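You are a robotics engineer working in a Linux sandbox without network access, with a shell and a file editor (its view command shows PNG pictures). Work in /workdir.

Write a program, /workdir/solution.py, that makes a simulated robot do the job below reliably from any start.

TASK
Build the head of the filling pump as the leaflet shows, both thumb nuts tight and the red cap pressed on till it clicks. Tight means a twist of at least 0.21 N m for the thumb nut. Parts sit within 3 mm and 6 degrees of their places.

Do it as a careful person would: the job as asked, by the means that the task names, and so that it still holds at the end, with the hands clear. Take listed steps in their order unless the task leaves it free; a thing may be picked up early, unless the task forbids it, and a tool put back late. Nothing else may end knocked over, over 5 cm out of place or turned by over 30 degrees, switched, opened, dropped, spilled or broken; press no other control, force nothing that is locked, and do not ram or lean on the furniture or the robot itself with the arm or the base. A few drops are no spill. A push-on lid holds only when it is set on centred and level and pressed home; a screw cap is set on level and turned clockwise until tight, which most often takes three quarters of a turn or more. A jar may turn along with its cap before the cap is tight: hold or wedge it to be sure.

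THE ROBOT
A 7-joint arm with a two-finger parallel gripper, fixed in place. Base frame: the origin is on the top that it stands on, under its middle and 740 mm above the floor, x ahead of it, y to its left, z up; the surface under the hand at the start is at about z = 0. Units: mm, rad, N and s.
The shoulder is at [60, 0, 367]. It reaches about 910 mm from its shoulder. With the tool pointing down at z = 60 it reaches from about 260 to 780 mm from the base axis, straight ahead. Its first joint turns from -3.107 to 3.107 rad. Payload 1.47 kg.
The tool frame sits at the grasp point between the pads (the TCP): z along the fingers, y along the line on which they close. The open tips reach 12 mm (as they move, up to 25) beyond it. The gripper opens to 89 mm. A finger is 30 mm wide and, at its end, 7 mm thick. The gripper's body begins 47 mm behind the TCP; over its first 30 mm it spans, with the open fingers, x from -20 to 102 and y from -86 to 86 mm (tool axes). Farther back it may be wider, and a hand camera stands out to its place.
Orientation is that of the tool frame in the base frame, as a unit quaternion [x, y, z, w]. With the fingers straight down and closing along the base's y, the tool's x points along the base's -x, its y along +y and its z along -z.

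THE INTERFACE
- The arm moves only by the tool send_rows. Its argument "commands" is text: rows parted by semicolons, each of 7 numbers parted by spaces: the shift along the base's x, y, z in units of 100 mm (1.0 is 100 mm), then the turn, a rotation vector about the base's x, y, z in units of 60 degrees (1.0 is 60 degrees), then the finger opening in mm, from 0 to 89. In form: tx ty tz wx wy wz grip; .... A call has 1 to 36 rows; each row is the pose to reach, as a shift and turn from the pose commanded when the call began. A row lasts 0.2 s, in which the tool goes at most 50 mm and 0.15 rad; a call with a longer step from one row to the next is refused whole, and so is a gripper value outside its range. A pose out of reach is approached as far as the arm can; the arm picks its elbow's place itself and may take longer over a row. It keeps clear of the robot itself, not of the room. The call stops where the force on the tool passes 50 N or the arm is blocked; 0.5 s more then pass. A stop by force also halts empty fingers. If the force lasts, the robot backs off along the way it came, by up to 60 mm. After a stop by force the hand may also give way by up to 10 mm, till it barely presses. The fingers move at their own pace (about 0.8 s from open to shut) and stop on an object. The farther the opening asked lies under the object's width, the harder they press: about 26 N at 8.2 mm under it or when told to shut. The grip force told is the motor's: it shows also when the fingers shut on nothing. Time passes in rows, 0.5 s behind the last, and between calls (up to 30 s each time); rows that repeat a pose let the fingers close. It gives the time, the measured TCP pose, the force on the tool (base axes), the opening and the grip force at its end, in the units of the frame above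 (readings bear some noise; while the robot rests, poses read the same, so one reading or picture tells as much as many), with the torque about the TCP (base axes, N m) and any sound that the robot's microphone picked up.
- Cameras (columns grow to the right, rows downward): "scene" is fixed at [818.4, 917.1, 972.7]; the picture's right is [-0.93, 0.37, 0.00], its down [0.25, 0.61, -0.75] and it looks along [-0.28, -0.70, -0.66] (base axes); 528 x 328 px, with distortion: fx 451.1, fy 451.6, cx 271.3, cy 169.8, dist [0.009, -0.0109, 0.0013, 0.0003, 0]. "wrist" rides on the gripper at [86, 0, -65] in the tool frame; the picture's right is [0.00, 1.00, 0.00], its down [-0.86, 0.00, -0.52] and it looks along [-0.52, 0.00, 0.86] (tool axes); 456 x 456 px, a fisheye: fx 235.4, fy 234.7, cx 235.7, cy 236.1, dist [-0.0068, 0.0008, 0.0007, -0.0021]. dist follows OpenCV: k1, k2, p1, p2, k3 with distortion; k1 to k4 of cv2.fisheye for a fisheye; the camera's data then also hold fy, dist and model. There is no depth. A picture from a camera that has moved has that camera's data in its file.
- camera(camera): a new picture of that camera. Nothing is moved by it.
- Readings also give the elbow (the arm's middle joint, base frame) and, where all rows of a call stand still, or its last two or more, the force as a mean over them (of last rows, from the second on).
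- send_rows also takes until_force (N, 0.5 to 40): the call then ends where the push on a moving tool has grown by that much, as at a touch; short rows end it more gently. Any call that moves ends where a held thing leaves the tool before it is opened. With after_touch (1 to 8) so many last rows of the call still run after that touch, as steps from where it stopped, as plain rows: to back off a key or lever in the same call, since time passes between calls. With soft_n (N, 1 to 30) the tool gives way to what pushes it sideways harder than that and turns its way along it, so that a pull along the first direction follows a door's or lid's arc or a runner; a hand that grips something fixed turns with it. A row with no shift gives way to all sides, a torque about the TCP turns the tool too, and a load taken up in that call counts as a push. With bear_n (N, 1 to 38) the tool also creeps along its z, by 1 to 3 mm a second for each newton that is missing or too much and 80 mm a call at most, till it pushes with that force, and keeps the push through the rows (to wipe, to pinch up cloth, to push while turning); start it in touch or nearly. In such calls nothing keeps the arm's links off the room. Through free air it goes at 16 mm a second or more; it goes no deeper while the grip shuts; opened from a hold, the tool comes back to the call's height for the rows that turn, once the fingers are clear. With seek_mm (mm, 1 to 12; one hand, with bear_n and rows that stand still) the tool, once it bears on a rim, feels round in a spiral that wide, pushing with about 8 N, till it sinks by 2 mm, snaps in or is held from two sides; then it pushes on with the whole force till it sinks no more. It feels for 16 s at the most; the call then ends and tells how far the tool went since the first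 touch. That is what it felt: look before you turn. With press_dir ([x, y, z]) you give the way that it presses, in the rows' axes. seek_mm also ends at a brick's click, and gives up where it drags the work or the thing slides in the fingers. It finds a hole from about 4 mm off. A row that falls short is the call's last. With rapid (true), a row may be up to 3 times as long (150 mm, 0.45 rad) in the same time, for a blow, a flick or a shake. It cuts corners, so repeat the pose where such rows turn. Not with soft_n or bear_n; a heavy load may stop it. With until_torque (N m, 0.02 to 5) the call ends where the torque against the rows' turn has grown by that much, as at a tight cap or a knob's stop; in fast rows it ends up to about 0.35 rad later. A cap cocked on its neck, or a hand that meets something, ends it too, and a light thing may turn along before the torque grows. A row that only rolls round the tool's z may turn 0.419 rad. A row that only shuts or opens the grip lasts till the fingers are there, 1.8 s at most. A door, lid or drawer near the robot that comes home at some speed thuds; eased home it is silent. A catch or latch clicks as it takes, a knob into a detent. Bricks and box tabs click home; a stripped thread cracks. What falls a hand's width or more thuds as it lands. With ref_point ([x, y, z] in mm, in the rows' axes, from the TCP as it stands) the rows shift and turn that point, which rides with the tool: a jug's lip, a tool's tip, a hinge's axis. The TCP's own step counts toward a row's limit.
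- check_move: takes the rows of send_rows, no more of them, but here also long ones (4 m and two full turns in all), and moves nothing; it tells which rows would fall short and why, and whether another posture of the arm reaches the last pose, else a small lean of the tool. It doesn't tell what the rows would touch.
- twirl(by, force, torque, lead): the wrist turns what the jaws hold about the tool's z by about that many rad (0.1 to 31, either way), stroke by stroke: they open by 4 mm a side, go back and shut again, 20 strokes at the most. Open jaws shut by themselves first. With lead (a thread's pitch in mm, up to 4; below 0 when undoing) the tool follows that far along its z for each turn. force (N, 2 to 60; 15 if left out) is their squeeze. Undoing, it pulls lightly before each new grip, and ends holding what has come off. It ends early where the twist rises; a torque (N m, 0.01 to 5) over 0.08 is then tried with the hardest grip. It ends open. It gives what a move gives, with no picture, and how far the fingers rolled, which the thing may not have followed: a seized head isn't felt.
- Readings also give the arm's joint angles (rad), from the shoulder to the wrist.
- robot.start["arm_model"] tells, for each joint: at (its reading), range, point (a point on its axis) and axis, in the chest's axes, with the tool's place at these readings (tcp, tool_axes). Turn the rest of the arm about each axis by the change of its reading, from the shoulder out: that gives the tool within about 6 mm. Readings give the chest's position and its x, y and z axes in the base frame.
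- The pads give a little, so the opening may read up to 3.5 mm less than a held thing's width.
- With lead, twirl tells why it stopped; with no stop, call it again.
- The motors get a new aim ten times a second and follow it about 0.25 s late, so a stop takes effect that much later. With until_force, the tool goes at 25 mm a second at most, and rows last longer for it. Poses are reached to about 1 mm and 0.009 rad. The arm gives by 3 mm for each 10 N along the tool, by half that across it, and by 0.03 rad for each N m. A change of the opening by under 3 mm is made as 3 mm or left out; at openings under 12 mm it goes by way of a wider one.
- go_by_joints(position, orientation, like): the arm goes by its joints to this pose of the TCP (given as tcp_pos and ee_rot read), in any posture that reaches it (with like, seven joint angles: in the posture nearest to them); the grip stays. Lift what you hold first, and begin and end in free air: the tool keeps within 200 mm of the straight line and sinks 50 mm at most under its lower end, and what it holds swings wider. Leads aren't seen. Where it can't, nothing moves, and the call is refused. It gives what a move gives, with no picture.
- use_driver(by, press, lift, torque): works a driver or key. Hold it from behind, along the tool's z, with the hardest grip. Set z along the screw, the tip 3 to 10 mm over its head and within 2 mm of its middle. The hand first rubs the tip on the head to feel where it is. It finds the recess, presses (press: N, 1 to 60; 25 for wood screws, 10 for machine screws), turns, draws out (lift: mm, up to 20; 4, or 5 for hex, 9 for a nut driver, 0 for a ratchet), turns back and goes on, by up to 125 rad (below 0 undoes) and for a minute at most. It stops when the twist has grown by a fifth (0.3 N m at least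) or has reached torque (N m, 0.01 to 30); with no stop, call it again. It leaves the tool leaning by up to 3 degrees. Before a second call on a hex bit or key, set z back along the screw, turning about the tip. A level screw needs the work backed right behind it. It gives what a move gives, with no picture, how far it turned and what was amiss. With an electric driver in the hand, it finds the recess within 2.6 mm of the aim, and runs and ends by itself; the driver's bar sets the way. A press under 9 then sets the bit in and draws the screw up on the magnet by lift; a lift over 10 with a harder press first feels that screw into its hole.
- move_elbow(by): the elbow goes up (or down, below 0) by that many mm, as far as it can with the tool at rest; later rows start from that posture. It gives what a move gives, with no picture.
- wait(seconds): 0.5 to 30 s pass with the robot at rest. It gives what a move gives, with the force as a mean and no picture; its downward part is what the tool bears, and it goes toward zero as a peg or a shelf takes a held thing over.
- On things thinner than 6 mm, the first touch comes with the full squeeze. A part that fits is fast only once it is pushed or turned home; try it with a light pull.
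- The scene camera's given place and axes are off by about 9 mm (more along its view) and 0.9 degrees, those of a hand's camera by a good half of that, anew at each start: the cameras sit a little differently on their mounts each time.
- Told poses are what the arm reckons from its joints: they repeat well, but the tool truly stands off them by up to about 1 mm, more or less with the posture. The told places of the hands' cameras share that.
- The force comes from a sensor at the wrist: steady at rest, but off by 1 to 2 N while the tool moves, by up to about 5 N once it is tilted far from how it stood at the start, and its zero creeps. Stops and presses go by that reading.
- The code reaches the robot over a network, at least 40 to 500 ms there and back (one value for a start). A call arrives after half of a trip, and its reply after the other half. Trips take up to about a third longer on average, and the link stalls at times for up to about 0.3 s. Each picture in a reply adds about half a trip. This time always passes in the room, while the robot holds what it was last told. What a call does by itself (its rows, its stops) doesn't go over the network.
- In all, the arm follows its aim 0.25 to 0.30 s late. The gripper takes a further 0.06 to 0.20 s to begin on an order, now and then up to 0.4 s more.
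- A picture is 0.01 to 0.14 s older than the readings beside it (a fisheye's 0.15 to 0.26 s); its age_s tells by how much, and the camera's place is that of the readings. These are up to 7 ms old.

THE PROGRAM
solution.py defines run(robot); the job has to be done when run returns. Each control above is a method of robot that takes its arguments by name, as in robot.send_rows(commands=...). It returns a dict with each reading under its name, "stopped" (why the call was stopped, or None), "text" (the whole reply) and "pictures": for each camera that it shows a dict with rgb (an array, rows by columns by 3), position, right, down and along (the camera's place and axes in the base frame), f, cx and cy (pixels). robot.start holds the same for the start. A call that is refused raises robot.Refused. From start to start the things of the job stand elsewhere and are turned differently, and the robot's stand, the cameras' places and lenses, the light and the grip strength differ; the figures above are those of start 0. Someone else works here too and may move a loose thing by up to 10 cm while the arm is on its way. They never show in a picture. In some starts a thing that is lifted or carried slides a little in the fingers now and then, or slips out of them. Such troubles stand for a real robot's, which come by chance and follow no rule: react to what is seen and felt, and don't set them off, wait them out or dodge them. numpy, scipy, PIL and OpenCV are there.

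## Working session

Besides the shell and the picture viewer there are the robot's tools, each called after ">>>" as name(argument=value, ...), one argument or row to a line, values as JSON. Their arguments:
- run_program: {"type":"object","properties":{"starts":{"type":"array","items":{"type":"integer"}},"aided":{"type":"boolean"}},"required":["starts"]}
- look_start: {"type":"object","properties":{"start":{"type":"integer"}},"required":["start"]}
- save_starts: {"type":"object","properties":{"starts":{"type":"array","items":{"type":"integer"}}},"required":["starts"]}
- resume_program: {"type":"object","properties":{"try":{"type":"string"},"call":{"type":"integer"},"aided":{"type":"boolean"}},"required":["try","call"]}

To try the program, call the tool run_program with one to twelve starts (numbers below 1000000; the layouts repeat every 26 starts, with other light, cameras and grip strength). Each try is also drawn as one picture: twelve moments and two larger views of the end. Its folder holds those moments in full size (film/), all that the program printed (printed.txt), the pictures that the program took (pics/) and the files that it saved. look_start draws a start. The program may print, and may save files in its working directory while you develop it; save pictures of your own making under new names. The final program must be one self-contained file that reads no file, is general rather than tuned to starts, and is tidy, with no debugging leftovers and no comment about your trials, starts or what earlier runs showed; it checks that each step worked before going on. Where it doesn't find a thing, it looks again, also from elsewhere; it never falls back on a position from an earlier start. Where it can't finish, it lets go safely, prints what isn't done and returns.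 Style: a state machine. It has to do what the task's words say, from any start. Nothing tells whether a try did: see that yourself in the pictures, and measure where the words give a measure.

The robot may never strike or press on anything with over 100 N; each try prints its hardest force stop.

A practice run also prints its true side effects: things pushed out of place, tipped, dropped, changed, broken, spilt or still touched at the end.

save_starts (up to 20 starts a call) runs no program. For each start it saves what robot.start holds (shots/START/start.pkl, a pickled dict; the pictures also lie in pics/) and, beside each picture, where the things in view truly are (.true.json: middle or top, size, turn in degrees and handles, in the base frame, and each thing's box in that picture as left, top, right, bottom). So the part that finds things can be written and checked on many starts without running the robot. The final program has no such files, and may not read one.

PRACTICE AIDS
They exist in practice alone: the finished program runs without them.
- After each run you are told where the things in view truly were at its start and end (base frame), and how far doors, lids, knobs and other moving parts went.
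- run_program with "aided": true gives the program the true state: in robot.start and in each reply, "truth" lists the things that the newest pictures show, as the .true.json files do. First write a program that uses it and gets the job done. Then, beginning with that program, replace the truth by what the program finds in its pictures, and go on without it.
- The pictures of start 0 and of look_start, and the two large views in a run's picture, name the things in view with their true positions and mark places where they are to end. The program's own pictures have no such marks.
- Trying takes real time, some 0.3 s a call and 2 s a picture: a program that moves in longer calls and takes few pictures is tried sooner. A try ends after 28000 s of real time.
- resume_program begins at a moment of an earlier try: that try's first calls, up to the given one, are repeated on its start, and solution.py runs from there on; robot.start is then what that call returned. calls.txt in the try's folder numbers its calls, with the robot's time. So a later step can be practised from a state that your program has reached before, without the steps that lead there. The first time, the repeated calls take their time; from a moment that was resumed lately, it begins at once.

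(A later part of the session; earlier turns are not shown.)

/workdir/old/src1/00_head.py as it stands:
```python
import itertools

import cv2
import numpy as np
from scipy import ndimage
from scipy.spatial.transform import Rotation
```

```bash
cd /workdir && cat src/00_head.py src/10_geometry.py src/15_shapes.py src/17_parts.py
```

```text
import collections
import functools
import itertools

import cv2
import numpy as np
from scipy import ndimage, optimize
from scipy.spatial.transform import Rotation

# ---------------------------------------------------------------- geometry

UP = np.array([0.0, 0.0, 1.0])


def unit(v):
    v = np.asarray(v, float)
    return v / np.maximum(np.linalg.norm(v, axis=-1, keepdims=True), 1e-9)


def wrap(angle, period=2 * np.pi):
    return (angle + period / 2) % period - period / 2


def turn(vector):
    return Rotation.from_rotvec(vector).as_matrix()


def polar(radius, angle, z=0.0):
    angle = np.asarray(angle, float)
    return np.stack([radius * np.cos(angle), radius * np.sin(angle), z + 0 * angle], -1)


class Pose:
    """A rigid frame: origin p and axes R (as columns)."""

    def __init__(self, p=(0, 0, 0), R=None):
        self.p = np.array(p, float)
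        self.R = np.eye(3) if R is None else np.array(R, float)

    @staticmethod
    def flat(x, y, z=0.0, yaw=0.0):
        return Pose((x, y, z), turn(UP * yaw))

    def __matmul__(self, other):
        return Pose(self(other.p), self.R @ other.R)

    def __call__(self, points):
        return np.asarray(points, float) @ self.R.T + self.p

    def local(self, points):
        return (np.asarray(points, float) - self.p) @ self.R

    def inverse(self):
        return Pose(-self.p @ self.R, self.R.T)

    def shifted(self, by):
        return Pose(self.p + by, self.R)

    def nudged(self, step):
        """This frame shifted by step[:3] and turned by step[3:], both in its own axes."""
        return self @ Pose(step[:3], turn(step[3:]))

    def apart(self, other):
        """Distance and angle to another frame."""
        return np.linalg.norm(self.p - other.p), Rotation.from_matrix(self.R.T @ other.R).magnitude()

    @property
    def yaw(self):
        return np.arctan2(self.R[1, 0], self.R[0, 0])

    @property
    def lean(self):
        return np.arccos(np.clip(self.R[2, 2], -1, 1))


def spread(low, high, count):
    count = max(1, int(count))
    return low + (high - low) * (np.arange(count) + 0.5) / count


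def edge_rows(points, tangents, beside):
    """Edges are rows of a point, its tangent and a small step off the solid's flank."""
    return np.stack(np.broadcast_arrays(points, tangents, beside), 1)


class Block:
    """A box between limits on the axes of a frame; `edges` names those that pictures show."""

    def __init__(self, xs, ys, zs, frame=Pose(), edges="top side foot"):
        low, high = np.sort([xs, ys, zs]).T
        self.frame = frame @ Pose((low + high) / 2)
        self.half = (high - low) / 2
        self.shown = edges.split()

    def distance(self, points):
        x, y, z = np.moveaxis(np.abs(self.frame.local(points)) - self.half, -1, 0)
        outside = np.hypot(np.hypot(np.maximum(x, 0), np.maximum(y, 0)), np.maximum(z, 0))
        return outside + np.minimum(np.maximum(np.maximum(x, y), z), 0)

    def hides(self, points, eye):
        start, ways = self.frame.local(eye), (points - eye) @ self.frame.R + 1e-9
        a, b = (-self.half - start) / ways, (self.half - start) / ways
        enter = functools.reduce(np.maximum, np.minimum(a, b).T, 0).T
        leave = functools.reduce(np.minimum, np.maximum(a, b).T, 1).T
        return enter < leave - 0.003

    def edges(self, eye, spacing):
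        rows = []
        for axis in range(3):
            steps = spread(-1, 1, 2 * self.half[axis] / spacing)
            for signs in itertools.product((-1, 1), repeat=2):
                corner = np.insert(np.array(signs, float), axis, 0)
                if eye is None or ("foot", "side", "top")[int(corner[2]) + 1] in self.shown:
                    along = np.eye(3)[axis]
                    points = self.frame((corner + steps[:, None] * along) * self.half)
                    rows.append(edge_rows(points, self.frame.R @ along, self.frame.R @ (corner * [0.8, 0.8, -0.3])))
        return rows


class Round:
    """An upright cylinder, with a bore if given, or a sector of one around the +y direction."""

    def __init__(self, x, y, radius, zs, bore=0.0, span=np.pi, edges="top side foot"):
        self.centre = np.array([x, y, 0.0])
        self.radius, self.zs, self.bore, self.span = radius, zs, bore, span
        self.shown = edges.split()

    def distance(self, points):
        q = points - self.centre
        r = np.hypot(q[..., 0], q[..., 1])
        across = np.maximum(r - self.radius, self.bore - r) if self.bore else r - self.radius
        if self.span < np.pi:
            across = np.maximum(across, (np.abs(np.arctan2(q[..., 0], q[..., 1])) - self.span) * r)
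        along = np.maximum(q[..., 2] - self.zs[1], self.zs[0] - q[..., 2])
        return np.hypot(np.maximum(across, 0), np.maximum(along, 0)) + np.minimum(np.maximum(across, along), 0)

    def hides(self, points, eye):
        start, ways = eye - self.centre, points - eye + 1e-9
        flat = (ways[..., :2] ** 2).sum(-1)
        nearest = -(ways[..., :2] @ start[:2]) / flat
        half = np.sqrt(np.maximum(nearest ** 2 + ((self.radius - 0.15) ** 2 - start[:2] @ start[:2]) / flat, 0))
        a, b = ((z - start[2]) / ways[..., 2] for z in self.zs)
        enter = np.maximum(np.maximum(nearest - half, np.minimum(a, b)), 0)
        leave = np.minimum(np.minimum(nearest + half, np.maximum(a, b)), 0.997)
        hidden = enter < leave
        if self.bore:
            steps = np.linspace(enter[hidden], leave[hidden], 14)[1:-1, :, None]
            hidden[hidden] = self.distance(eye + steps * ways[hidden]).min(0) < -0.15
        return hidden

    def edges(self, eye, spacing):
        rows = []
        for end, z, inward in (("foot", self.zs[0], 0.3), ("top", self.zs[1], -0.3)):
            for radius, outward in ((self.radius, 0.8), (self.bore, -0.8)):
                if radius and (eye is None or end in self.shown):
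                    a = np.pi / 2 + spread(-self.span, self.span, max(12, 2 * self.span * radius / spacing))
                    rows.append(edge_rows(self.centre + polar(radius, a, z), polar(1, a + np.pi / 2),
                                          polar(outward, a, inward)))
        flanks = np.pi / 2 + spread(-self.span, self.span, 6) if eye is None else self.horizon(eye)
        heights = spread(*self.zs, np.ptp(self.zs) / spacing)[:, None] * UP
        return rows + [edge_rows(self.centre + polar(self.radius, a) + heights, UP, polar(0.8, a)) for a in flanks]

    def horizon(self, eye):
        """The angles at which the flank turns away from the eye."""
        dx, dy, _ = eye - self.centre
        half = np.arccos(min(1, self.radius / max(np.hypot(dx, dy), 1e-6)))
        if "side" not in self.shown or half < 0.5:
            return []
        return [a for a in np.arctan2(dy, dx) + np.array([-half, half]) if abs(wrap(a - np.pi / 2)) <= self.span]


class Shape:
    """A union of solids, in its own frame."""

    def __init__(self, *solids, spacing=2.5):
        self.solids, self.spacing = solids, spacing
        self.wire = np.concatenate([rows[:, 0] for solid in solids for rows in solid.edges(None, 5.0)])
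        self.middle = (self.wire.min(0) + self.wire.max(0)) / 2
        self.radius = np.linalg.norm(self.wire - self.middle, axis=1).max()

    def distance(self, points):
        return np.min([solid.distance(points) for solid in self.solids], axis=0)

    def hides(self, points, eye):
        return np.any([solid.hides(points, eye) for solid in self.solids], axis=0)

    def edges(self, eye):
        """The edges that show from the eye: not hidden, and not buried where two solids join."""
        edges = np.concatenate([rows for solid in self.solids for rows in solid.edges(eye, self.spacing)])
        edges = edges[self.distance(edges[:, 0] + edges[:, 2]) > -0.1]
        return edges[~self.hides(edges[:, 0], eye)]


class Body:
    """A shape at a place."""

    def __init__(self, shape, pose=Pose()):
        self.shape, self.pose = shape, pose

    @property
    def middle(self):
        return self.pose(self.shape.middle)

    def distance(self, points):
        return self.shape.distance(self.pose.local(points))

    def hides(self, points, eye):
        return self.shape.hides(self.pose.local(points), self.pose.local(eye))

    def clearance(self, other, enough=25.0):
        """The free distance to another body, counted up to `enough`."""
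        for a, b in ((self, other), (other, self)):
            if b.distance(a.middle) < a.shape.radius + enough:
                points = a.pose(a.shape.wire)
                points = points[np.linalg.norm(points - b.middle, axis=1) < b.shape.radius + enough]
                enough = min(enough, b.distance(points).min(initial=enough))
        return enough
# ---------------------------------------------------------------- what things look like

SOCKETS = np.radians([-90, 30, 150])
SOCKET_RADIUS = 26.0
STUDS = (-66.0, 66.0)
FRAME_Y = -64.0
DECK = 70.0
SIDES = (-1, 1)

CASE = Block((-98.7, 98.7), (-83.6, 83.6), (0, DECK), edges="top")
CASE_CORNERS = np.array([(x, y, 0) for x in (-100, 100) for y in (-85, 85)])
HOUSING = Shape(
    CASE,
    Block((-121, 121), (-13, 13), (0, 7), edges=""),
    Round(0, 0, 37, (DECK, 76), edges="top"),
    *[Round(*polar(SOCKET_RADIUS, a)[:2], 8.5, (76, 86), bore=5.3, edges="top side") for a in SOCKETS],
    Round(0, 0, 5, (76, 149), edges="side"),
    *[Round(x, 0, 3.6, (DECK, 150.5), edges="top side") for x in STUDS],
    *[Block((-38.3, 38.3), (FRAME_Y + 9.5 * s, FRAME_Y + 12.5 * s), (DECK, 78.5), edges="top") for s in SIDES],
    *[Block((35.3 * s, 38.3 * s), (FRAME_Y - 12.5, FRAME_Y + 12.5), (DECK, 78.5), edges="top") for s in SIDES],
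    spacing=4.0)
LEAFLET = Shape(Block((-210, 210), (0, 326), (-2, 0), Pose((0, -95.5, 1), turn([0.95, 0, 0])), edges="top"),
                spacing=10.0)
BACKDROP = Shape(Block((-900, 900), (390, 400), (0, 900)))
STAND = Shape(Block((-135, 140), (-130, 215), (75, 100)), Round(0, 40, 120, (0, 75)),
              Round(60, 0, 70, (100, 430)), Round(-95, 175, 40, (100, 900)))

PIN_HOLES = (-40.0, 0.0, 40.0)
PIN_FOOT = 4.0
PIN_BLOCK = Shape(Block((-60, 60), (-18, 18), (0, 16)), spacing=4.0)
PIN = Shape(Round(0, 0, 5, (1, 43)), Round(0, 0, 4, (0, 44), edges="top foot"), spacing=2.0)
ROLLER = Shape(Round(0, 0, 13, (0, 22), bore=5.2))
STAR = Shape(Round(0, 0, 12, (0, 18), bore=5.2),
             *[Round(*polar(SOCKET_RADIUS, a)[:2], 9.6, (0, 8), bore=5.2) for a in SOCKETS],
             *[Block((9, 19), (-6, 6), (0, 8), Pose.flat(0, 0, 0, a), edges="top foot") for a in SOCKETS])
TRACK = Shape(Round(0, 0, 57, (0, 58), bore=43, span=np.pi / 2),
              *[Round(x, 0, 12, (0, 58), bore=4.6) for x in STUDS], spacing=4.0)
GUIDE = Shape(Block((-35, 35), (-9, 9), (0, 22)), Block((-18.2, 18.2), (-9, 9), (22, 42), edges="top side"),
              *[Block((26 * s, 35 * s), (-9, 9), (22, 42), edges="top side") for s in SIDES])
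LUGS = Shape(*[Block((-6, 6), (27 * s, 55 * s), (6, 20)) for s in SIDES])
COVER = Shape(Block((-84, 84), (-60, 60), (0, 6), edges="top"), *LUGS.solids, spacing=4.0)
NUT = Shape(Round(0, 0, 14.5, (6, 16), bore=3.6), Round(0, 0, 8, (0, 6), bore=3.6, edges="side foot"))
CAP = Shape(Round(0, 0, 11, (0, 16.5), edges="top side foot"), Round(0, 0, 8.5, (16.5, 20), edges="top"))


def fingertip(gap):
    """How far the fingertips reach beyond the TCP at an opening."""
    return np.sqrt(55 ** 2 - ((gap - 18) / 2) ** 2) - 30.0


@functools.cache
def fingers_at(gap):
    pad, tip = gap / 2, fingertip(gap)
    steps = ((15.5, 7, tip - 10, tip), (16, 14, tip - 42, tip - 10), (15, 28, tip - 54, tip - 42),
             (15, 41, tip - 66, tip - 54), (15, min(52, 88 - pad), -95, tip - 66))
    return Shape(*[Block((-x, x), (pad * s, (pad + thick) * s), zs) for x, thick, *zs in steps for s in SIDES])


PALM = Shape(Block((-26, 26), (-52, 52), (-80, -47)), Block((-38, 38), (-52, 52), (-165, -80)),
             Block((-58, -34), (-18, 18), (-125, -88)), Block((-45, 45), (-45, 45), (-250, -165)))
CAMERA = Shape(Block((74, 114), (-17, 17), (-107, -66)), Block((37, 100), (-12, 12), (-140, -95)))
# ---------------------------------------------------------------- the parts

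QUARTER = np.pi / 2
PAD_HALF = 15.0

# Fingers closing along `yaw` on an upright line at x, y that reaches over zs, where the part is that wide.
Pinch = collections.namedtuple("Pinch", "x y yaw width zs cost", defaults=[0.0])
# The tool's frame in the part's.
Grip = collections.namedtuple("Grip", "tool width cost")


class Kind:
    """A sort of part: how it looks, how it may lie and how it may be held.

    folds: how often it repeats in a full turn, 0 if it is round. tint: the logarithms of its brightness,
    red to green and blue to green against the table's, then how far brightness and hue may stray.
    tumbles: the turns that bring it from upright to its other ways of lying.
    """

    def __init__(self, name, shape, folds, tint, pinches=(), tumbles=(), reversible=False, painted=None):
        self.name, self.shape, self.folds, self.tint, self.pinches = name, shape, folds, tint, pinches
        self.painted = painted or shape
        self.height = shape.wire[:, 2].max()
        self.spins = [Pose.flat(0, 0, 0, yaw) for yaw in np.linspace(0, 2 * np.pi, folds or 24, endpoint=False)]
        reverse = Pose(self.height * UP, turn([0, np.pi, 0]))
        self.alike = self.spins + [reverse @ spin for spin in self.spins if reversible]
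        self.rests = [self.resting(turn(tumble)) for tumble in [(0, 0, 0), *tumbles]]

    def resting(self, axes):
        points = self.shape.wire @ axes.T
        return Pose(-np.append((points.min(0) + points.max(0))[:2] / 2, points[:, 2].min()), axes)

    def likeness(self, colour):
        red, green, blue = np.moveaxis(np.log(colour + 0.02), -1, 0)
        bright, warm, cold, stray, hue_stray = self.tint
        return np.exp(-0.5 * ((((red + green + blue) / 3 - bright) / stray) ** 2
                              + ((red - green - warm) ** 2 + (blue - green - cold) ** 2) / hue_stray ** 2))

    def grips(self):
        """All ways to put the pads on it, the surest first."""
        grips, steepest = [], 180 if any(rest.R[2, 2] < -0.9 for rest in self.rests) else 90
        for pinch, side, pitch in itertools.product(self.pinches, (0, np.pi) if self.folds else (0,),
                                                    np.radians(np.arange(-steepest, steepest + 1, 10))):
            frame = Pose.flat(pinch.x, pinch.y, 0, pinch.yaw + side - QUARTER)
            axes = turn([0, np.pi - pitch, 0])
            line = spread(*pinch.zs, 2 * np.ptp(pinch.zs))[:, None] * UP
            end, inward = (pinch.zs[0], 1) if abs(pitch) < QUARTER + 0.01 else (pinch.zs[1], -1)
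            asides = PAD_HALF * abs(np.cos(pitch)) - np.array([3.5, 5.5, 8.5, 11.5])
            for aside, inset in itertools.product([0, *asides, *-asides], (-2.0, 2.0, 4.5, 9.0)):
                tips = Pose((aside, 0, end + inward * (inset + PAD_HALF * abs(np.sin(pitch)))), axes)
                x, _, z = tips.local(line).T
                pressed = (np.abs(x) < PAD_HALF - 1) & (z < -0.5) & (z > -28)
                if pressed.sum() >= 9:
                    cost = pinch.cost + 20 / min(pressed.sum(), 32) + 0.03 * abs(x[pressed].mean())
                    grips.append(Grip(frame @ tips @ Pose(-fingertip(pinch.width) * UP), pinch.width, cost))
        return sorted(grips, key=lambda grip: grip.cost)


class Part(Body):
    def __init__(self, kind, pose):
        super().__init__(kind.shape, pose)
        self.kind = kind


ON_SIDE, ON_END, OVER = (QUARTER, 0, 0), (0, QUARTER, 0), (np.pi, 0, 0)
BLOCK_KIND = Kind("pin block", PIN_BLOCK, 2, (-0.8, -0.04, 0.06, 0.3, 0.1))
PIN_KIND = Kind("roller pin", PIN, 0, (0.0, -0.02, 0.03, 1.0, 0.08), [Pinch(0, 0, 0, 10, (18, 43))],
                [ON_SIDE], reversible=True)
ROLLER_KIND = Kind("roller", ROLLER, 0, (0.2, 0.02, -0.05, 0.3, 0.06), [Pinch(0, 0, 0, 26, (0, 22))],
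                   [ON_SIDE], reversible=True)
STAR_KIND = Kind("rotor star", STAR, 3, (-0.65, -0.44, 0.47, 0.6, 0.2), [Pinch(0, 0, 0, 24, (8, 18))], [OVER])
TRACK_KIND = Kind("curved track", TRACK, 1, (-0.85, 0.0, 0.02, 0.35, 0.1),
                  [Pinch(*polar(49, a)[:2], a, 16, (28, 58), 2 * abs(a - QUARTER))
                   for a in QUARTER + np.array([0, -0.4, 0.4, -0.8, 0.8])], [ON_SIDE], reversible=True)
GUIDE_KIND = Kind("tube guide", GUIDE, 2, (-0.45, -0.55, -0.36, 0.6, 0.2),
                  [Pinch(0, 0, QUARTER, 18, (14, 42)), Pinch(0, 0, 0, 70, (14, 42), 0.3)], [ON_SIDE, OVER, ON_END])
COVER_KIND = Kind("cover", COVER, 2, (-0.28, 0.44, -0.49, 0.6, 0.2),
                  [Pinch(0, 41, 0, 12, (6, 20)), Pinch(0, 41, QUARTER, 28, (6, 20), 0.5)], painted=LUGS)
NUT_KIND = Kind("thumb nut", NUT, 0, (0.0, -0.01, 0.03, 1.0, 0.07), [Pinch(0, 0, 0, 28.5, (6, 16))], [OVER])
CAP_KIND = Kind("red cap", CAP, 0, (-0.45, 0.72, -0.04, 0.6, 0.22), [Pinch(0, 0, 0, 22, (0, 16.5))], [ON_SIDE, OVER])

KINDS = [BLOCK_KIND, ROLLER_KIND, STAR_KIND, TRACK_KIND, GUIDE_KIND, COVER_KIND, NUT_KIND, CAP_KIND, PIN_KIND]

# The leaflet's steps: a part's seat in the housing's frame, how far above it the part first meets its
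# guides, and how far above it the part comes to rest before it is screwed or pressed home.
Step = collections.namedtuple("Step", "kind seat rim rest", defaults=[0.0])
STEPS = [
    *[Step(PIN_KIND, Pose(polar(SOCKET_RADIUS, a, 75)), 11) for a in SOCKETS],
    *[Step(ROLLER_KIND, Pose(polar(SOCKET_RADIUS, a, 86)), 33) for a in SOCKETS],
    Step(STAR_KIND, Pose((0, 0, 108)), 41),
    Step(TRACK_KIND, Pose((0, 0, DECK)), 80.5),
    Step(GUIDE_KIND, Pose((0, FRAME_Y, DECK)), 8.5),
    Step(COVER_KIND, Pose((0, 0, 128)), 22.5),
    *[Step(NUT_KIND, Pose((x, 0, 134)), 16.5, 7.2) for x in STUDS],
    Step(CAP_KIND, Pose((0, 0, 136)), 13, 10),
]
```

```bash
cd /workdir && cat src/20_view.py src/25_finding.py src/30_kinematics.py src/40_arm.py
```

```text
# ---------------------------------------------------------------- pictures

def edge_field(image, usable, floor):
    """Edges as complex numbers: the angle is twice the gradient's, the length nears 1 on a clear edge."""
    gradient = cv2.Sobel(image, cv2.CV_32F, 1, 0, scale=0.125) + 1j * cv2.Sobel(image, cv2.CV_32F, 0, 1, scale=0.125)
    tensor = (gradient * gradient).mean(-1)
    grain = np.median(np.abs(tensor[usable])) if usable.any() else 0.0
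    return (tensor / (np.abs(tensor) + floor ** 2 + 8 * grain)).astype(np.complex64)


class View:
    """One picture of the hand's camera. Its frame is the told one, corrected by the camera's true mounting."""

    def __init__(self, picture, tool, gap, mount):
        self.rgb = picture["rgb"].astype(np.float32)
        self.focal = np.array([picture["f"], picture.get("fy", picture["f"])])
        self.middle = np.array([picture["cx"], picture["cy"]])
        self.size = np.array(self.rgb.shape[1::-1])
        self.dist = picture["dist"]
        axes = np.stack([picture["right"], picture["down"], picture["along"]], 1)
        self.told = Pose(picture["position"], Rotation.from_matrix(axes).as_matrix())
        self.tool, self.mount = tool, mount
        self.hand = [Body(fingers_at(round(gap)), tool), Body(PALM, tool)]
        self.smooth = cv2.GaussianBlur(np.sqrt(self.rgb + 4) * 22, (0, 0), 0.6)
        open_part = np.zeros(self.rgb.shape[:2], bool)
        open_part[self.size[1] // 7:self.size[1] * 4 // 7, self.size[0] // 7:self.size[0] * 6 // 7] = True
        field = edge_field(self.smooth, open_part, 2.0)
        self.edges = np.dstack([field.real, field.imag])
        self.ground = np.median(self.rgb[open_part], axis=0)

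    @property
    def pose(self):
        return self.told.nudged(self.mount)

    def pixels(self, points, pose=None):
        x, y, z = np.moveaxis((pose or self.pose).local(points), -1, 0)
        r = np.maximum(np.hypot(x, y), 1e-9)
        angle = np.minimum(np.arctan2(r, z), 1.5)
        scale = angle * np.polyval([*self.dist[3::-1], 1], angle * angle) / r
        return np.stack([x * scale, y * scale], -1) * self.focal + self.middle

    def sees(self, points, bodies=()):
        pixels, eye = self.pixels(points), self.pose.p
        seen = ((pixels > 3) & (pixels < self.size - 4)).all(-1)
        seen &= np.linalg.norm(pixels - self.middle, axis=-1) < 0.52 * self.size[0]
        for body in [*self.hand, *bodies]:
            seen &= ~body.hides(points, eye)
        return seen

    @staticmethod
    def sample(image, pixels):
        flat = pixels.astype(np.float32).reshape(-1, 2)
        padded = np.pad(flat, ((0, 512 - len(flat) % 512), (0, 0))).reshape(-1, 512, 2)
        values = cv2.remap(image, padded, None, cv2.INTER_LINEAR)
        return values.reshape(-1, image.shape[2])[:len(flat)].reshape(*pixels.shape[:-1], image.shape[2])

    def find_edges(self, pixels, normals, reach):
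        """Along each normal: the offset of the likeliest edge, and its strength."""
        offsets = np.arange(-reach - 1, reach + 1.01, 0.5)
        profile = self.sample(self.smooth, pixels[:, None] + normals[:, None] * offsets[:, None])
        slope = np.sqrt(((profile[:, 2:] - profile[:, :-2]) ** 2).mean(-1))
        inner = slope[:, 1:-1]
        peak = (inner >= slope[:, :-2]) & (inner > slope[:, 2:])
        weight = np.exp(-0.5 * (offsets[2:-2] / (0.6 * reach)) ** 2)
        best = np.argmax(peak * np.sqrt(inner) * weight, 1)
        rows = np.arange(len(best))
        a, b, c = (slope[rows, best + i] for i in range(3))
        shift = 0.25 * (a - c) / np.minimum(a - 2 * b + c, -1e-6)
        return offsets[best + 2] + np.clip(shift, -0.25, 0.25), b * peak[rows, best]

    def outline(self, body, others=()):
        """The body's edges, in its own frame, that this picture should show."""
        edges = body.shape.edges(body.pose.local(self.pose.p))
        return edges[self.sees(body.pose(edges[:, 0]), others)]

    def trace(self, edges, pose, camera=None):
        """Where edges fall in the picture, and their normals there."""
        pixels = self.pixels(pose(edges[:, 0]), camera)
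        along = unit(self.pixels(pose(edges[:, 0] + 0.1 * edges[:, 1]), camera) - pixels)
        return pixels, along[:, ::-1] * [-1, 1]

    def accord(self, pixels, normals):
        """From -1 to 1: how clearly the picture has edges with these normals at these pixels."""
        x, y = normals.T
        return (self.sample(self.edges, pixels) * np.stack([x * x - y * y, 2 * x * y], 1)).sum(-1)

    def agreement(self, body, others=()):
        return self.accord(*self.trace(self.outline(body, others), body.pose))


def settle(shape, views, frames, play, others, reaches):
    """Fits figures, each free by about its `play`, so that the shape's edges fall on those in the views.

    frames(figures, view) gives the shape's frame and the camera's.
    """
    figures, ones = np.zeros(len(play)), np.eye(len(play))
    outlines = [view.outline(Body(shape, frames(figures, view)[0]), others) for view in views]
    for reach in reaches:
        slopes, offsets, trust = [], [], []
        for view, edges in zip(views, outlines):
            pixels, normals = view.trace(edges, *frames(figures * play, view))
            offset, strength = view.find_edges(pixels, normals, reach)
            moved = [frames((figures + 0.01 * one) * play, view) for one in ones]
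            slopes.append(np.stack([100 * ((view.pixels(pose(edges[:, 0]), camera) - pixels) * normals).sum(1)
                                    for pose, camera in moved], 1))
            offsets.append(offset)
            trust.append(np.clip(strength / 15, 0, 1) ** 2)
        slopes, offsets, trust = map(np.concatenate, (slopes, offsets, trust))
        step = np.zeros(len(play))
        for scale in (reach, reach / 2, reach / 4, reach / 5):
            weights = trust / (1 + ((offsets - slopes @ step) / scale) ** 2)
            step = np.linalg.solve((slopes.T * weights) @ slopes + ones, (slopes.T * weights) @ offsets - figures)
        figures += step
    return figures * play


class Chart:
    """Views laid flat onto level planes over a square of the table, and merged."""

    COARSE = 4

    def __init__(self, views, centre, reach, cell, bodies):
        self.views, self.cell, self.bodies = views, cell, bodies
        self.count = int(2 * reach / cell / self.COARSE + 1)
        self.corner = np.asarray(centre[:2]) - (self.count * self.COARSE - 1) * cell / 2
        self.layer = functools.cache(self.lay)

    def points(self, z=0.0, every=1):
        steps = (np.arange(self.count * self.COARSE // every) * every + (every - 1) / 2) * self.cell
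        x, y = np.meshgrid(self.corner[0] + steps, self.corner[1] + steps)
        return np.dstack([x, y, np.full_like(x, z)])

    def lay(self, z):
        """At this height: the edge field, the colour against the table's, and where any view sees."""
        points, size = self.points(z, self.COARSE), (self.count * self.COARSE,) * 2
        edges, colour, total = 0, 0, 1e-6
        for view in self.views:
            ray = view.pose.p - points
            sharpness = view.sees(points, self.bodies) * 300 ** 3 * np.abs(ray[..., 2]) / (ray * ray).sum(-1) ** 2
            weight = cv2.resize(sharpness.astype(np.float32), size)
            pixels = cv2.resize(view.pixels(points).astype(np.float32), size)
            flat = cv2.GaussianBlur(cv2.remap(view.smooth, pixels, None, cv2.INTER_LINEAR), (0, 0), 0.6)
            edges = edges + weight * edge_field(flat, weight > 0, 2.0)
            colour = colour + weight[..., None] * cv2.remap(view.rgb, pixels, None, cv2.INTER_LINEAR) / view.ground
            total = total + weight
        return ndimage.gaussian_filter(edges / total, 0.6), colour / total[..., None], total > 1e-3

    def matches(self, shape, rest, period, wanted, count):
        """The best places for the shape, resting so, among the cells that are wanted: (score, frame) pairs."""
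        edges = shape.edges(rest.local(1e4 * UP))
        edges = edges[shape.distance(edges[:, 0] - edges[:, 2] + 6 * rest.R[2]) > 0]
        points, tangents = rest(edges[:, 0]), edges[:, 1] @ rest.R.T
        chosen = np.flatnonzero(np.abs(tangents[:, 2]) < 0.9)
        chosen = chosen[spread(0, len(chosen), min(len(chosen), 80)).astype(int)]
        heights, layers = np.unique(4 * np.round(points[chosen, 2] / 4), return_inverse=True)
        places = (points[chosen, 0] + 1j * points[chosen, 1]) / self.cell
        facing = -np.exp(-2j * np.arctan2(tangents[chosen, 1], tangents[chosen, 0]))
        border = int(np.abs(places).max() + 2)
        fields = np.pad([self.layer(z)[0] for z in heights], ((0, 0), (border, border), (border, border)))
        rows, columns = np.nonzero(wanted)
        cells = (rows + border) * fields.shape[2] + columns + border
        best, yaws = np.zeros(wanted.shape), np.zeros(wanted.shape)
        for yaw in spread(0, period, period * np.abs(places).max() / 1.5):
            turned = np.round(places * np.exp(1j * yaw))
            offsets = ((layers * fields.shape[1] + turned.imag) * fields.shape[2] + turned.real).astype(int)
            phases = (facing * np.exp(-2j * yaw) / len(facing)).astype(np.complex64)
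            score = (fields.ravel()[cells[:, None] + offsets] @ phases).real
            better = score > best[rows, columns]
            best[rows[better], columns[better]], yaws[rows[better], columns[better]] = score[better], yaw
        rows, columns = np.nonzero((best == ndimage.maximum_filter(best, int(16 / self.cell))) & (best > 0.05))
        ranked = sorted(zip(best[rows, columns], rows, columns), reverse=True)[:count]
        return [(score, Pose.flat(*self.corner + self.cell * np.array([column, row]), 0, yaws[row, column]) @ rest)
                for score, row, column in ranked]
# ---------------------------------------------------------------- finding things

def slid(pose, figures):
    """A frame shifted over the table and turned about the upright."""
    return Pose(pose.p + [figures[0], figures[1], 0], turn(UP * figures[2]) @ pose.R)


def fit_on_level(shape, pose, views, others, play=(4, 4, 0.1), reaches=(4, 3, 2, 1.5, 1.5)):
    return slid(pose, settle(shape, views, lambda figures, view: (slid(pose, figures), view.pose), play, others, reaches))


def support(body, views, others):
    """How well the views bear the body's edges out (-1 to 1), and how many edge points they show."""
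    agreement = np.concatenate([view.agreement(body, others) for view in views])
    return agreement.sum() / (len(agreement) + 5), len(agreement)


def find_housing(views, centre, reach, cell):
    chart = Chart(views, centre, reach, cell, [Body(STAND)])
    edges, _, seen = chart.layer(76.0)
    busy = ndimage.uniform_filter(np.abs(edges), int(60 / cell)) > 0.2
    found = chart.matches(HOUSING, Pose(), 2 * np.pi, busy & seen, 1)
    return Body(HOUSING, found[0][1]) if found and found[0][0] > 0.27 else None


def calibrate(housing, views):
    """The housing's frame and the camera's mounting that make the views agree."""
    play = np.array([10, 10, 0.1, 4, 4, 4, 0.008, 0.008, 0.008])
    singles = [(view, find_housing([view], housing.pose.p, 150, 2.0)) for view in views]
    singles = [(view, view.pixels(body.pose(HOUSING.wire[::20]))) for view, body in singles
               if body and body.pose.apart(housing.pose)[0] < 25 and body.pose.apart(housing.pose)[1] < 0.2]

    def frames(figures, view):
        return slid(housing.pose, figures), view.told.nudged(figures[3:])

    def misfit(figures):
        misses = [3 * figures / play]
        for view, pixels in singles:
            pose, camera = frames(figures, view)
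            misses.append(0.2 * (view.pixels(pose(HOUSING.wire[::20]), camera) - pixels).ravel())
        return np.concatenate(misses)

    rough = optimize.least_squares(misfit, np.zeros(9), x_scale=play, loss="soft_l1").x
    figures = rough + settle(HOUSING, views, lambda f, view: frames(rough + f, view), play, [], (4, 3, 3, 2, 2, 1.5))
    return slid(housing.pose, figures), figures[3:]


def find_leaflet(views, housing):
    chart = Chart(views, housing.pose((0, 200, 0)), 450, 4.0, [housing])
    behind = housing.pose.local(chart.points())
    wanted = (np.abs(behind[..., 0]) < 220) & (np.abs(behind[..., 1] - 290) < 90)
    found = chart.matches(LEAFLET, Pose.flat(0, 0, 0, housing.pose.yaw - 0.4), 0.8, wanted, 4)
    bodies = [Body(LEAFLET, fit_on_level(LEAFLET, pose, views, [housing])) for _, pose in found]
    return max(bodies, key=lambda body: support(body, views, [housing])[0], default=None)


def belief(part, views, others):
    """From 0 to about 0.8: how well the views show this part here, by its edges and its colour."""
    kind, colours = part.kind, []
    for view in views:
        edges = view.outline(Body(kind.painted, part.pose), others)
        pixels = view.pixels(part.pose([edges[:, 0] - 3 * edges[:, 2], edges[:, 0] + 16 * edges[:, 2]]))
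        colours.append(view.sample(view.rgb, pixels) / view.ground)
    likeness = kind.likeness(np.concatenate(colours, 1))
    inside, around = likeness.sum(1) / (likeness.shape[1] + 1)
    blurred = max(0, around - max(0.45, kind.likeness(np.ones(3))))
    return support(part, views, others)[0] * np.clip(0.25 + 1.5 * inside, 0, 1) * max(0, 1 - 3 * blurred)


def search(kind, rest, chart, others, count):
    """The likeliest places of a part that rests so, as (belief, part) pairs."""
    edges, colour, _ = chart.layer(4 * np.round(rest(kind.painted.wire)[:, 2].max() / 4))
    cue = ndimage.uniform_filter(kind.likeness(colour) * np.abs(edges), int(2 * kind.painted.radius / chart.cell))
    period = 2 * np.pi if abs(rest.R[2, 2]) < 0.9 else 2 * np.pi / kind.folds if kind.folds else 0
    if kind.shape.radius > 30:
        cue[1::2] = cue[:, 1::2] = 0
    wanted = cue > max(0.01, np.sort(cue, None)[-min(cue.size, 20000 if period else 80000)])
    parts = [Part(kind, fit_on_level(kind.shape, pose, chart.views, others))
             for _, pose in chart.matches(kind.shape, rest, period, wanted, count)]
    return [(belief(part, chart.views, others), part) for part in parts]


def fit_in_hand(kind, hold, view):
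    """The held part's frame in the tool's, allowing for a slide along the pads or a turn between them."""
    pivot = Pose((0, 0, 16))

    def moved(base, figures):
        x, z, pitch, y, roll, spin = figures
        return pivot @ Pose((x, y, z), turn([roll, pitch, 0])) @ pivot.inverse() @ base @ Pose.flat(0, 0, 0, spin)

    def fitted(base, play=(2, 2, 0.05)):
        figures = settle(kind.shape, [view], lambda f, _: (view.tool @ moved(base, f), view.pose),
                         (*play, 0.3, 0.005, 0.03), [], (4, 3, 2, 1.5, 1.5))
        return moved(base, figures)

    edges = view.outline(Body(kind.shape, view.tool @ hold))
    shifts = np.array(list(itertools.product(np.arange(-12, 12.1, 1.2), [0], np.arange(-12, 16.1, 1.2))))
    starts = []
    for pitch in np.arange(-0.6, 0.61, 0.06):
        pose = view.tool @ moved(hold, (0, 0, pitch, 0, 0, 0))
        _, normals = view.trace(edges, pose)
        pixels = view.pixels(pose(edges[:, 0]) + (shifts @ view.tool.R.T)[:, None])
        scores = view.accord(pixels, normals).sum(1)
        x, _, z = shifts[np.argmax(scores)]
        starts.append((scores.max(), (x, z, pitch, 0, 0, 0)))
    holds = [fitted(hold, (1, 0.15, 0.004))] + [fitted(moved(hold, figures)) for _, figures in sorted(starts, reverse=True)[:3]]
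    beliefs = [belief(Part(kind, view.tool @ each), [view], []) for each in holds]
    best = np.argmax(np.array(beliefs) - [0, 0.15, 0.15, 0.15])
    return holds[best], beliefs[best]
# ---------------------------------------------------------------- the arm's chain

SHOULDER = np.array([60.0, 0.0, 367.0])
UPPER_ARM = np.array([52.5, 0.0, 293.0])
FOREARM = np.array([-77.5, 0.0, 342.5])
WRIST = np.array([-76.0, 0.0, 247.0])


def about(axis, angles):
    return turn(np.multiply.outer(angles, np.eye(3)[axis]))


def chain(q):
    """Elbow, wrist and tool frame at these joint angles."""
    upper = about(2, q[0]) @ about(1, q[1]) @ about(2, q[2])
    fore = upper @ about(1, q[3])
    hand = fore @ about(2, q[4]) @ about(1, q[5])
    elbow = SHOULDER + upper @ UPPER_ARM
    wrist = elbow + fore @ FOREARM
    return elbow, wrist, Pose(wrist + hand @ WRIST, hand @ about(2, q[6] + np.pi))


def postures(tool, limits, count=360):
    """Sets of joint angles that give this tool frame, sampled along the last joint."""
    q7 = np.tile(np.linspace(*limits[6], count), 2)
    hand = tool.R @ about(2, -q7 - np.pi)
    reach = tool.p - hand @ WRIST - SHOULDER
    a, b = np.linalg.norm(UPPER_ARM), np.linalg.norm(FOREARM)
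    bend = ((reach ** 2).sum(1) - a * a - b * b) / (2 * a * b)
    q4 = np.arccos(np.clip(bend, -1, 1)) + np.arctan2(*UPPER_ARM[::2]) - np.arctan2(*FOREARM[::2])
    in_fore = about(1, -q4) @ UPPER_ARM + FOREARM
    in_hand = np.einsum("nij,ni->nj", hand, reach)
    sine = -in_hand[:, 1] / np.minimum(in_fore[:, 0], -1e-6)
    q5 = np.arcsin(np.clip(sine, -1, 1))
    q5[count:] = wrap(np.pi - q5[count:])
    q6 = wrap(np.arctan2(in_fore[:, 0] * np.cos(q5), in_fore[:, 2]) - np.arctan2(in_hand[:, 0], in_hand[:, 2]))
    upper = hand @ about(1, -q6) @ about(2, -q5) @ about(1, -q4)
    q1, q3 = np.arctan2(upper[:, 1, 2], upper[:, 0, 2]), np.arctan2(upper[:, 2, 1], -upper[:, 2, 0])
    q2 = np.arccos(np.clip(upper[:, 2, 2], -1, 1))
    real = (np.abs(bend) < 1) & (np.abs(sine) < 1)
    q = np.concatenate([np.stack([q1, q2, q3, q4, q5, q6, q7], 1)[real],
                        np.stack([wrap(q1 + np.pi), -q2, wrap(q3 + np.pi), q4, q5, q6, q7], 1)[real]])
    return q[((q >= limits[:, 0]) & (q <= limits[:, 1])).all(1)]


def strain(q, limits):
    """How awkward postures are: elbow swung out, wrist rolled over, joints near their ends."""
    room = np.minimum(q - limits[:, 0], limits[:, 1] - q)
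    swing = np.abs(np.sin(q[:, 2]) * np.sin(q[:, 1]))
    return (0.25 * q[:, 2] ** 2 + 1.5 * swing ** 2 + 0.1 * q[:, 4] ** 2 + 0.02 * q[:, 6] ** 2
            + 25 * (np.maximum(0.3 - room, 0) ** 2).sum(1))


def best_posture(tool, limits, like=None):
    """The easiest joint angles for a tool frame (kept near `like`) and their strain; None if out of reach."""
    q = postures(tool, limits)
    if not len(q):
        return None, np.inf
    effort = strain(q, limits)
    best = np.argmin(effort if like is None else 0.3 * effort + ((q - like) ** 2).sum(1))
    return q[best], effort[best]


def hand_frame(position, heading, tilt=0.0):
    """Fingers down, the camera looking along `heading`; tilt leans the fingers that way too."""
    return Pose(position, about(2, heading) @ about(1, np.pi - tilt))
# ---------------------------------------------------------------- the controls

class Stuck(Exception):
    """A move could not be planned or did not get where it should."""


def between(a, b, share):
    twist = Rotation.from_matrix(b.R @ a.R.T).as_rotvec()
    return Pose(a.p + share * (b.p - a.p), turn(share * twist) @ a.R)


class Arm:
    """The robot's controls in terms of frames, and its latest readings."""

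    def __init__(self, robot):
        self.robot = robot
        self.limits = np.array(robot.start["arm_model"]["range"])
        self.mount = np.zeros(6)
        self.note(robot.start)
        self.opening = self.gap
        self.first_view = View(robot.start["pictures"]["wrist"], self.tool, self.gap, self.mount)
        self.camera = self.tool.inverse() @ self.first_view.told

    def note(self, reply):
        self.tool = Pose(reply["tcp_pos"], Rotation.from_quat(reply["ee_rot"]).as_matrix())
        self.gap, self.joints = reply["finger_gap"], np.array(reply["joint angles"])
        self.stopped, self.heard = reply["stopped"] or "", str(reply.get("heard") or "")
        return reply

    def look(self):
        return View(self.robot.camera(camera="wrist")["pictures"]["wrist"], self.tool, self.gap, self.mount)

    def send(self, frames, **options):
        rows = [[*(frame.p - self.tool.p) / 100,
                 *Rotation.from_matrix(frame.R @ self.tool.R.T).as_rotvec() * 3 / np.pi, self.opening]
                for frame in frames]
        self.note(self.robot.send_rows(commands="; ".join(" ".join(f"{v:.5f}" for v in row) for row in rows), **options))

    def move(self, target, step=15.0, **options):
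        """Goes straight to the target, by `step` mm a row. True unless it was stopped or fell short."""
        distance, angle = self.tool.apart(target)
        count = int(max(distance / step, angle / 0.06)) + 1
        frames = [between(self.tool, target, (i + 1) / count) for i in range(count)]
        for first in range(0, count, 36):
            self.send(frames[first:first + 36], **options)
            if self.stopped:
                return False
        return self.tool.apart(target)[0] < 4

    def trim(self, target):
        """Takes out what a move left between the tool and its target."""
        for _ in range(2):
            distance, angle = self.tool.apart(target)
            if distance > 0.3 or angle > 0.006:
                self.move(target, 3.0, until_force=8)

    def fingers(self, opening):
        self.opening = float(np.clip(opening, 0, 89))
        self.send([self.tool] * 2)

    def swing(self, joints):
        target = chain(joints)[2]
        self.note(self.robot.go_by_joints(position=target.p.tolist(), like=joints.tolist(),
                                          orientation=Rotation.from_matrix(target.R).as_quat().tolist()))
        return not self.stopped and self.tool.apart(target)[0] < 8

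    def twirl(self, **options):
        reply = self.note(self.robot.twirl(**options))
        self.opening = self.gap
        return reply["text"]
```

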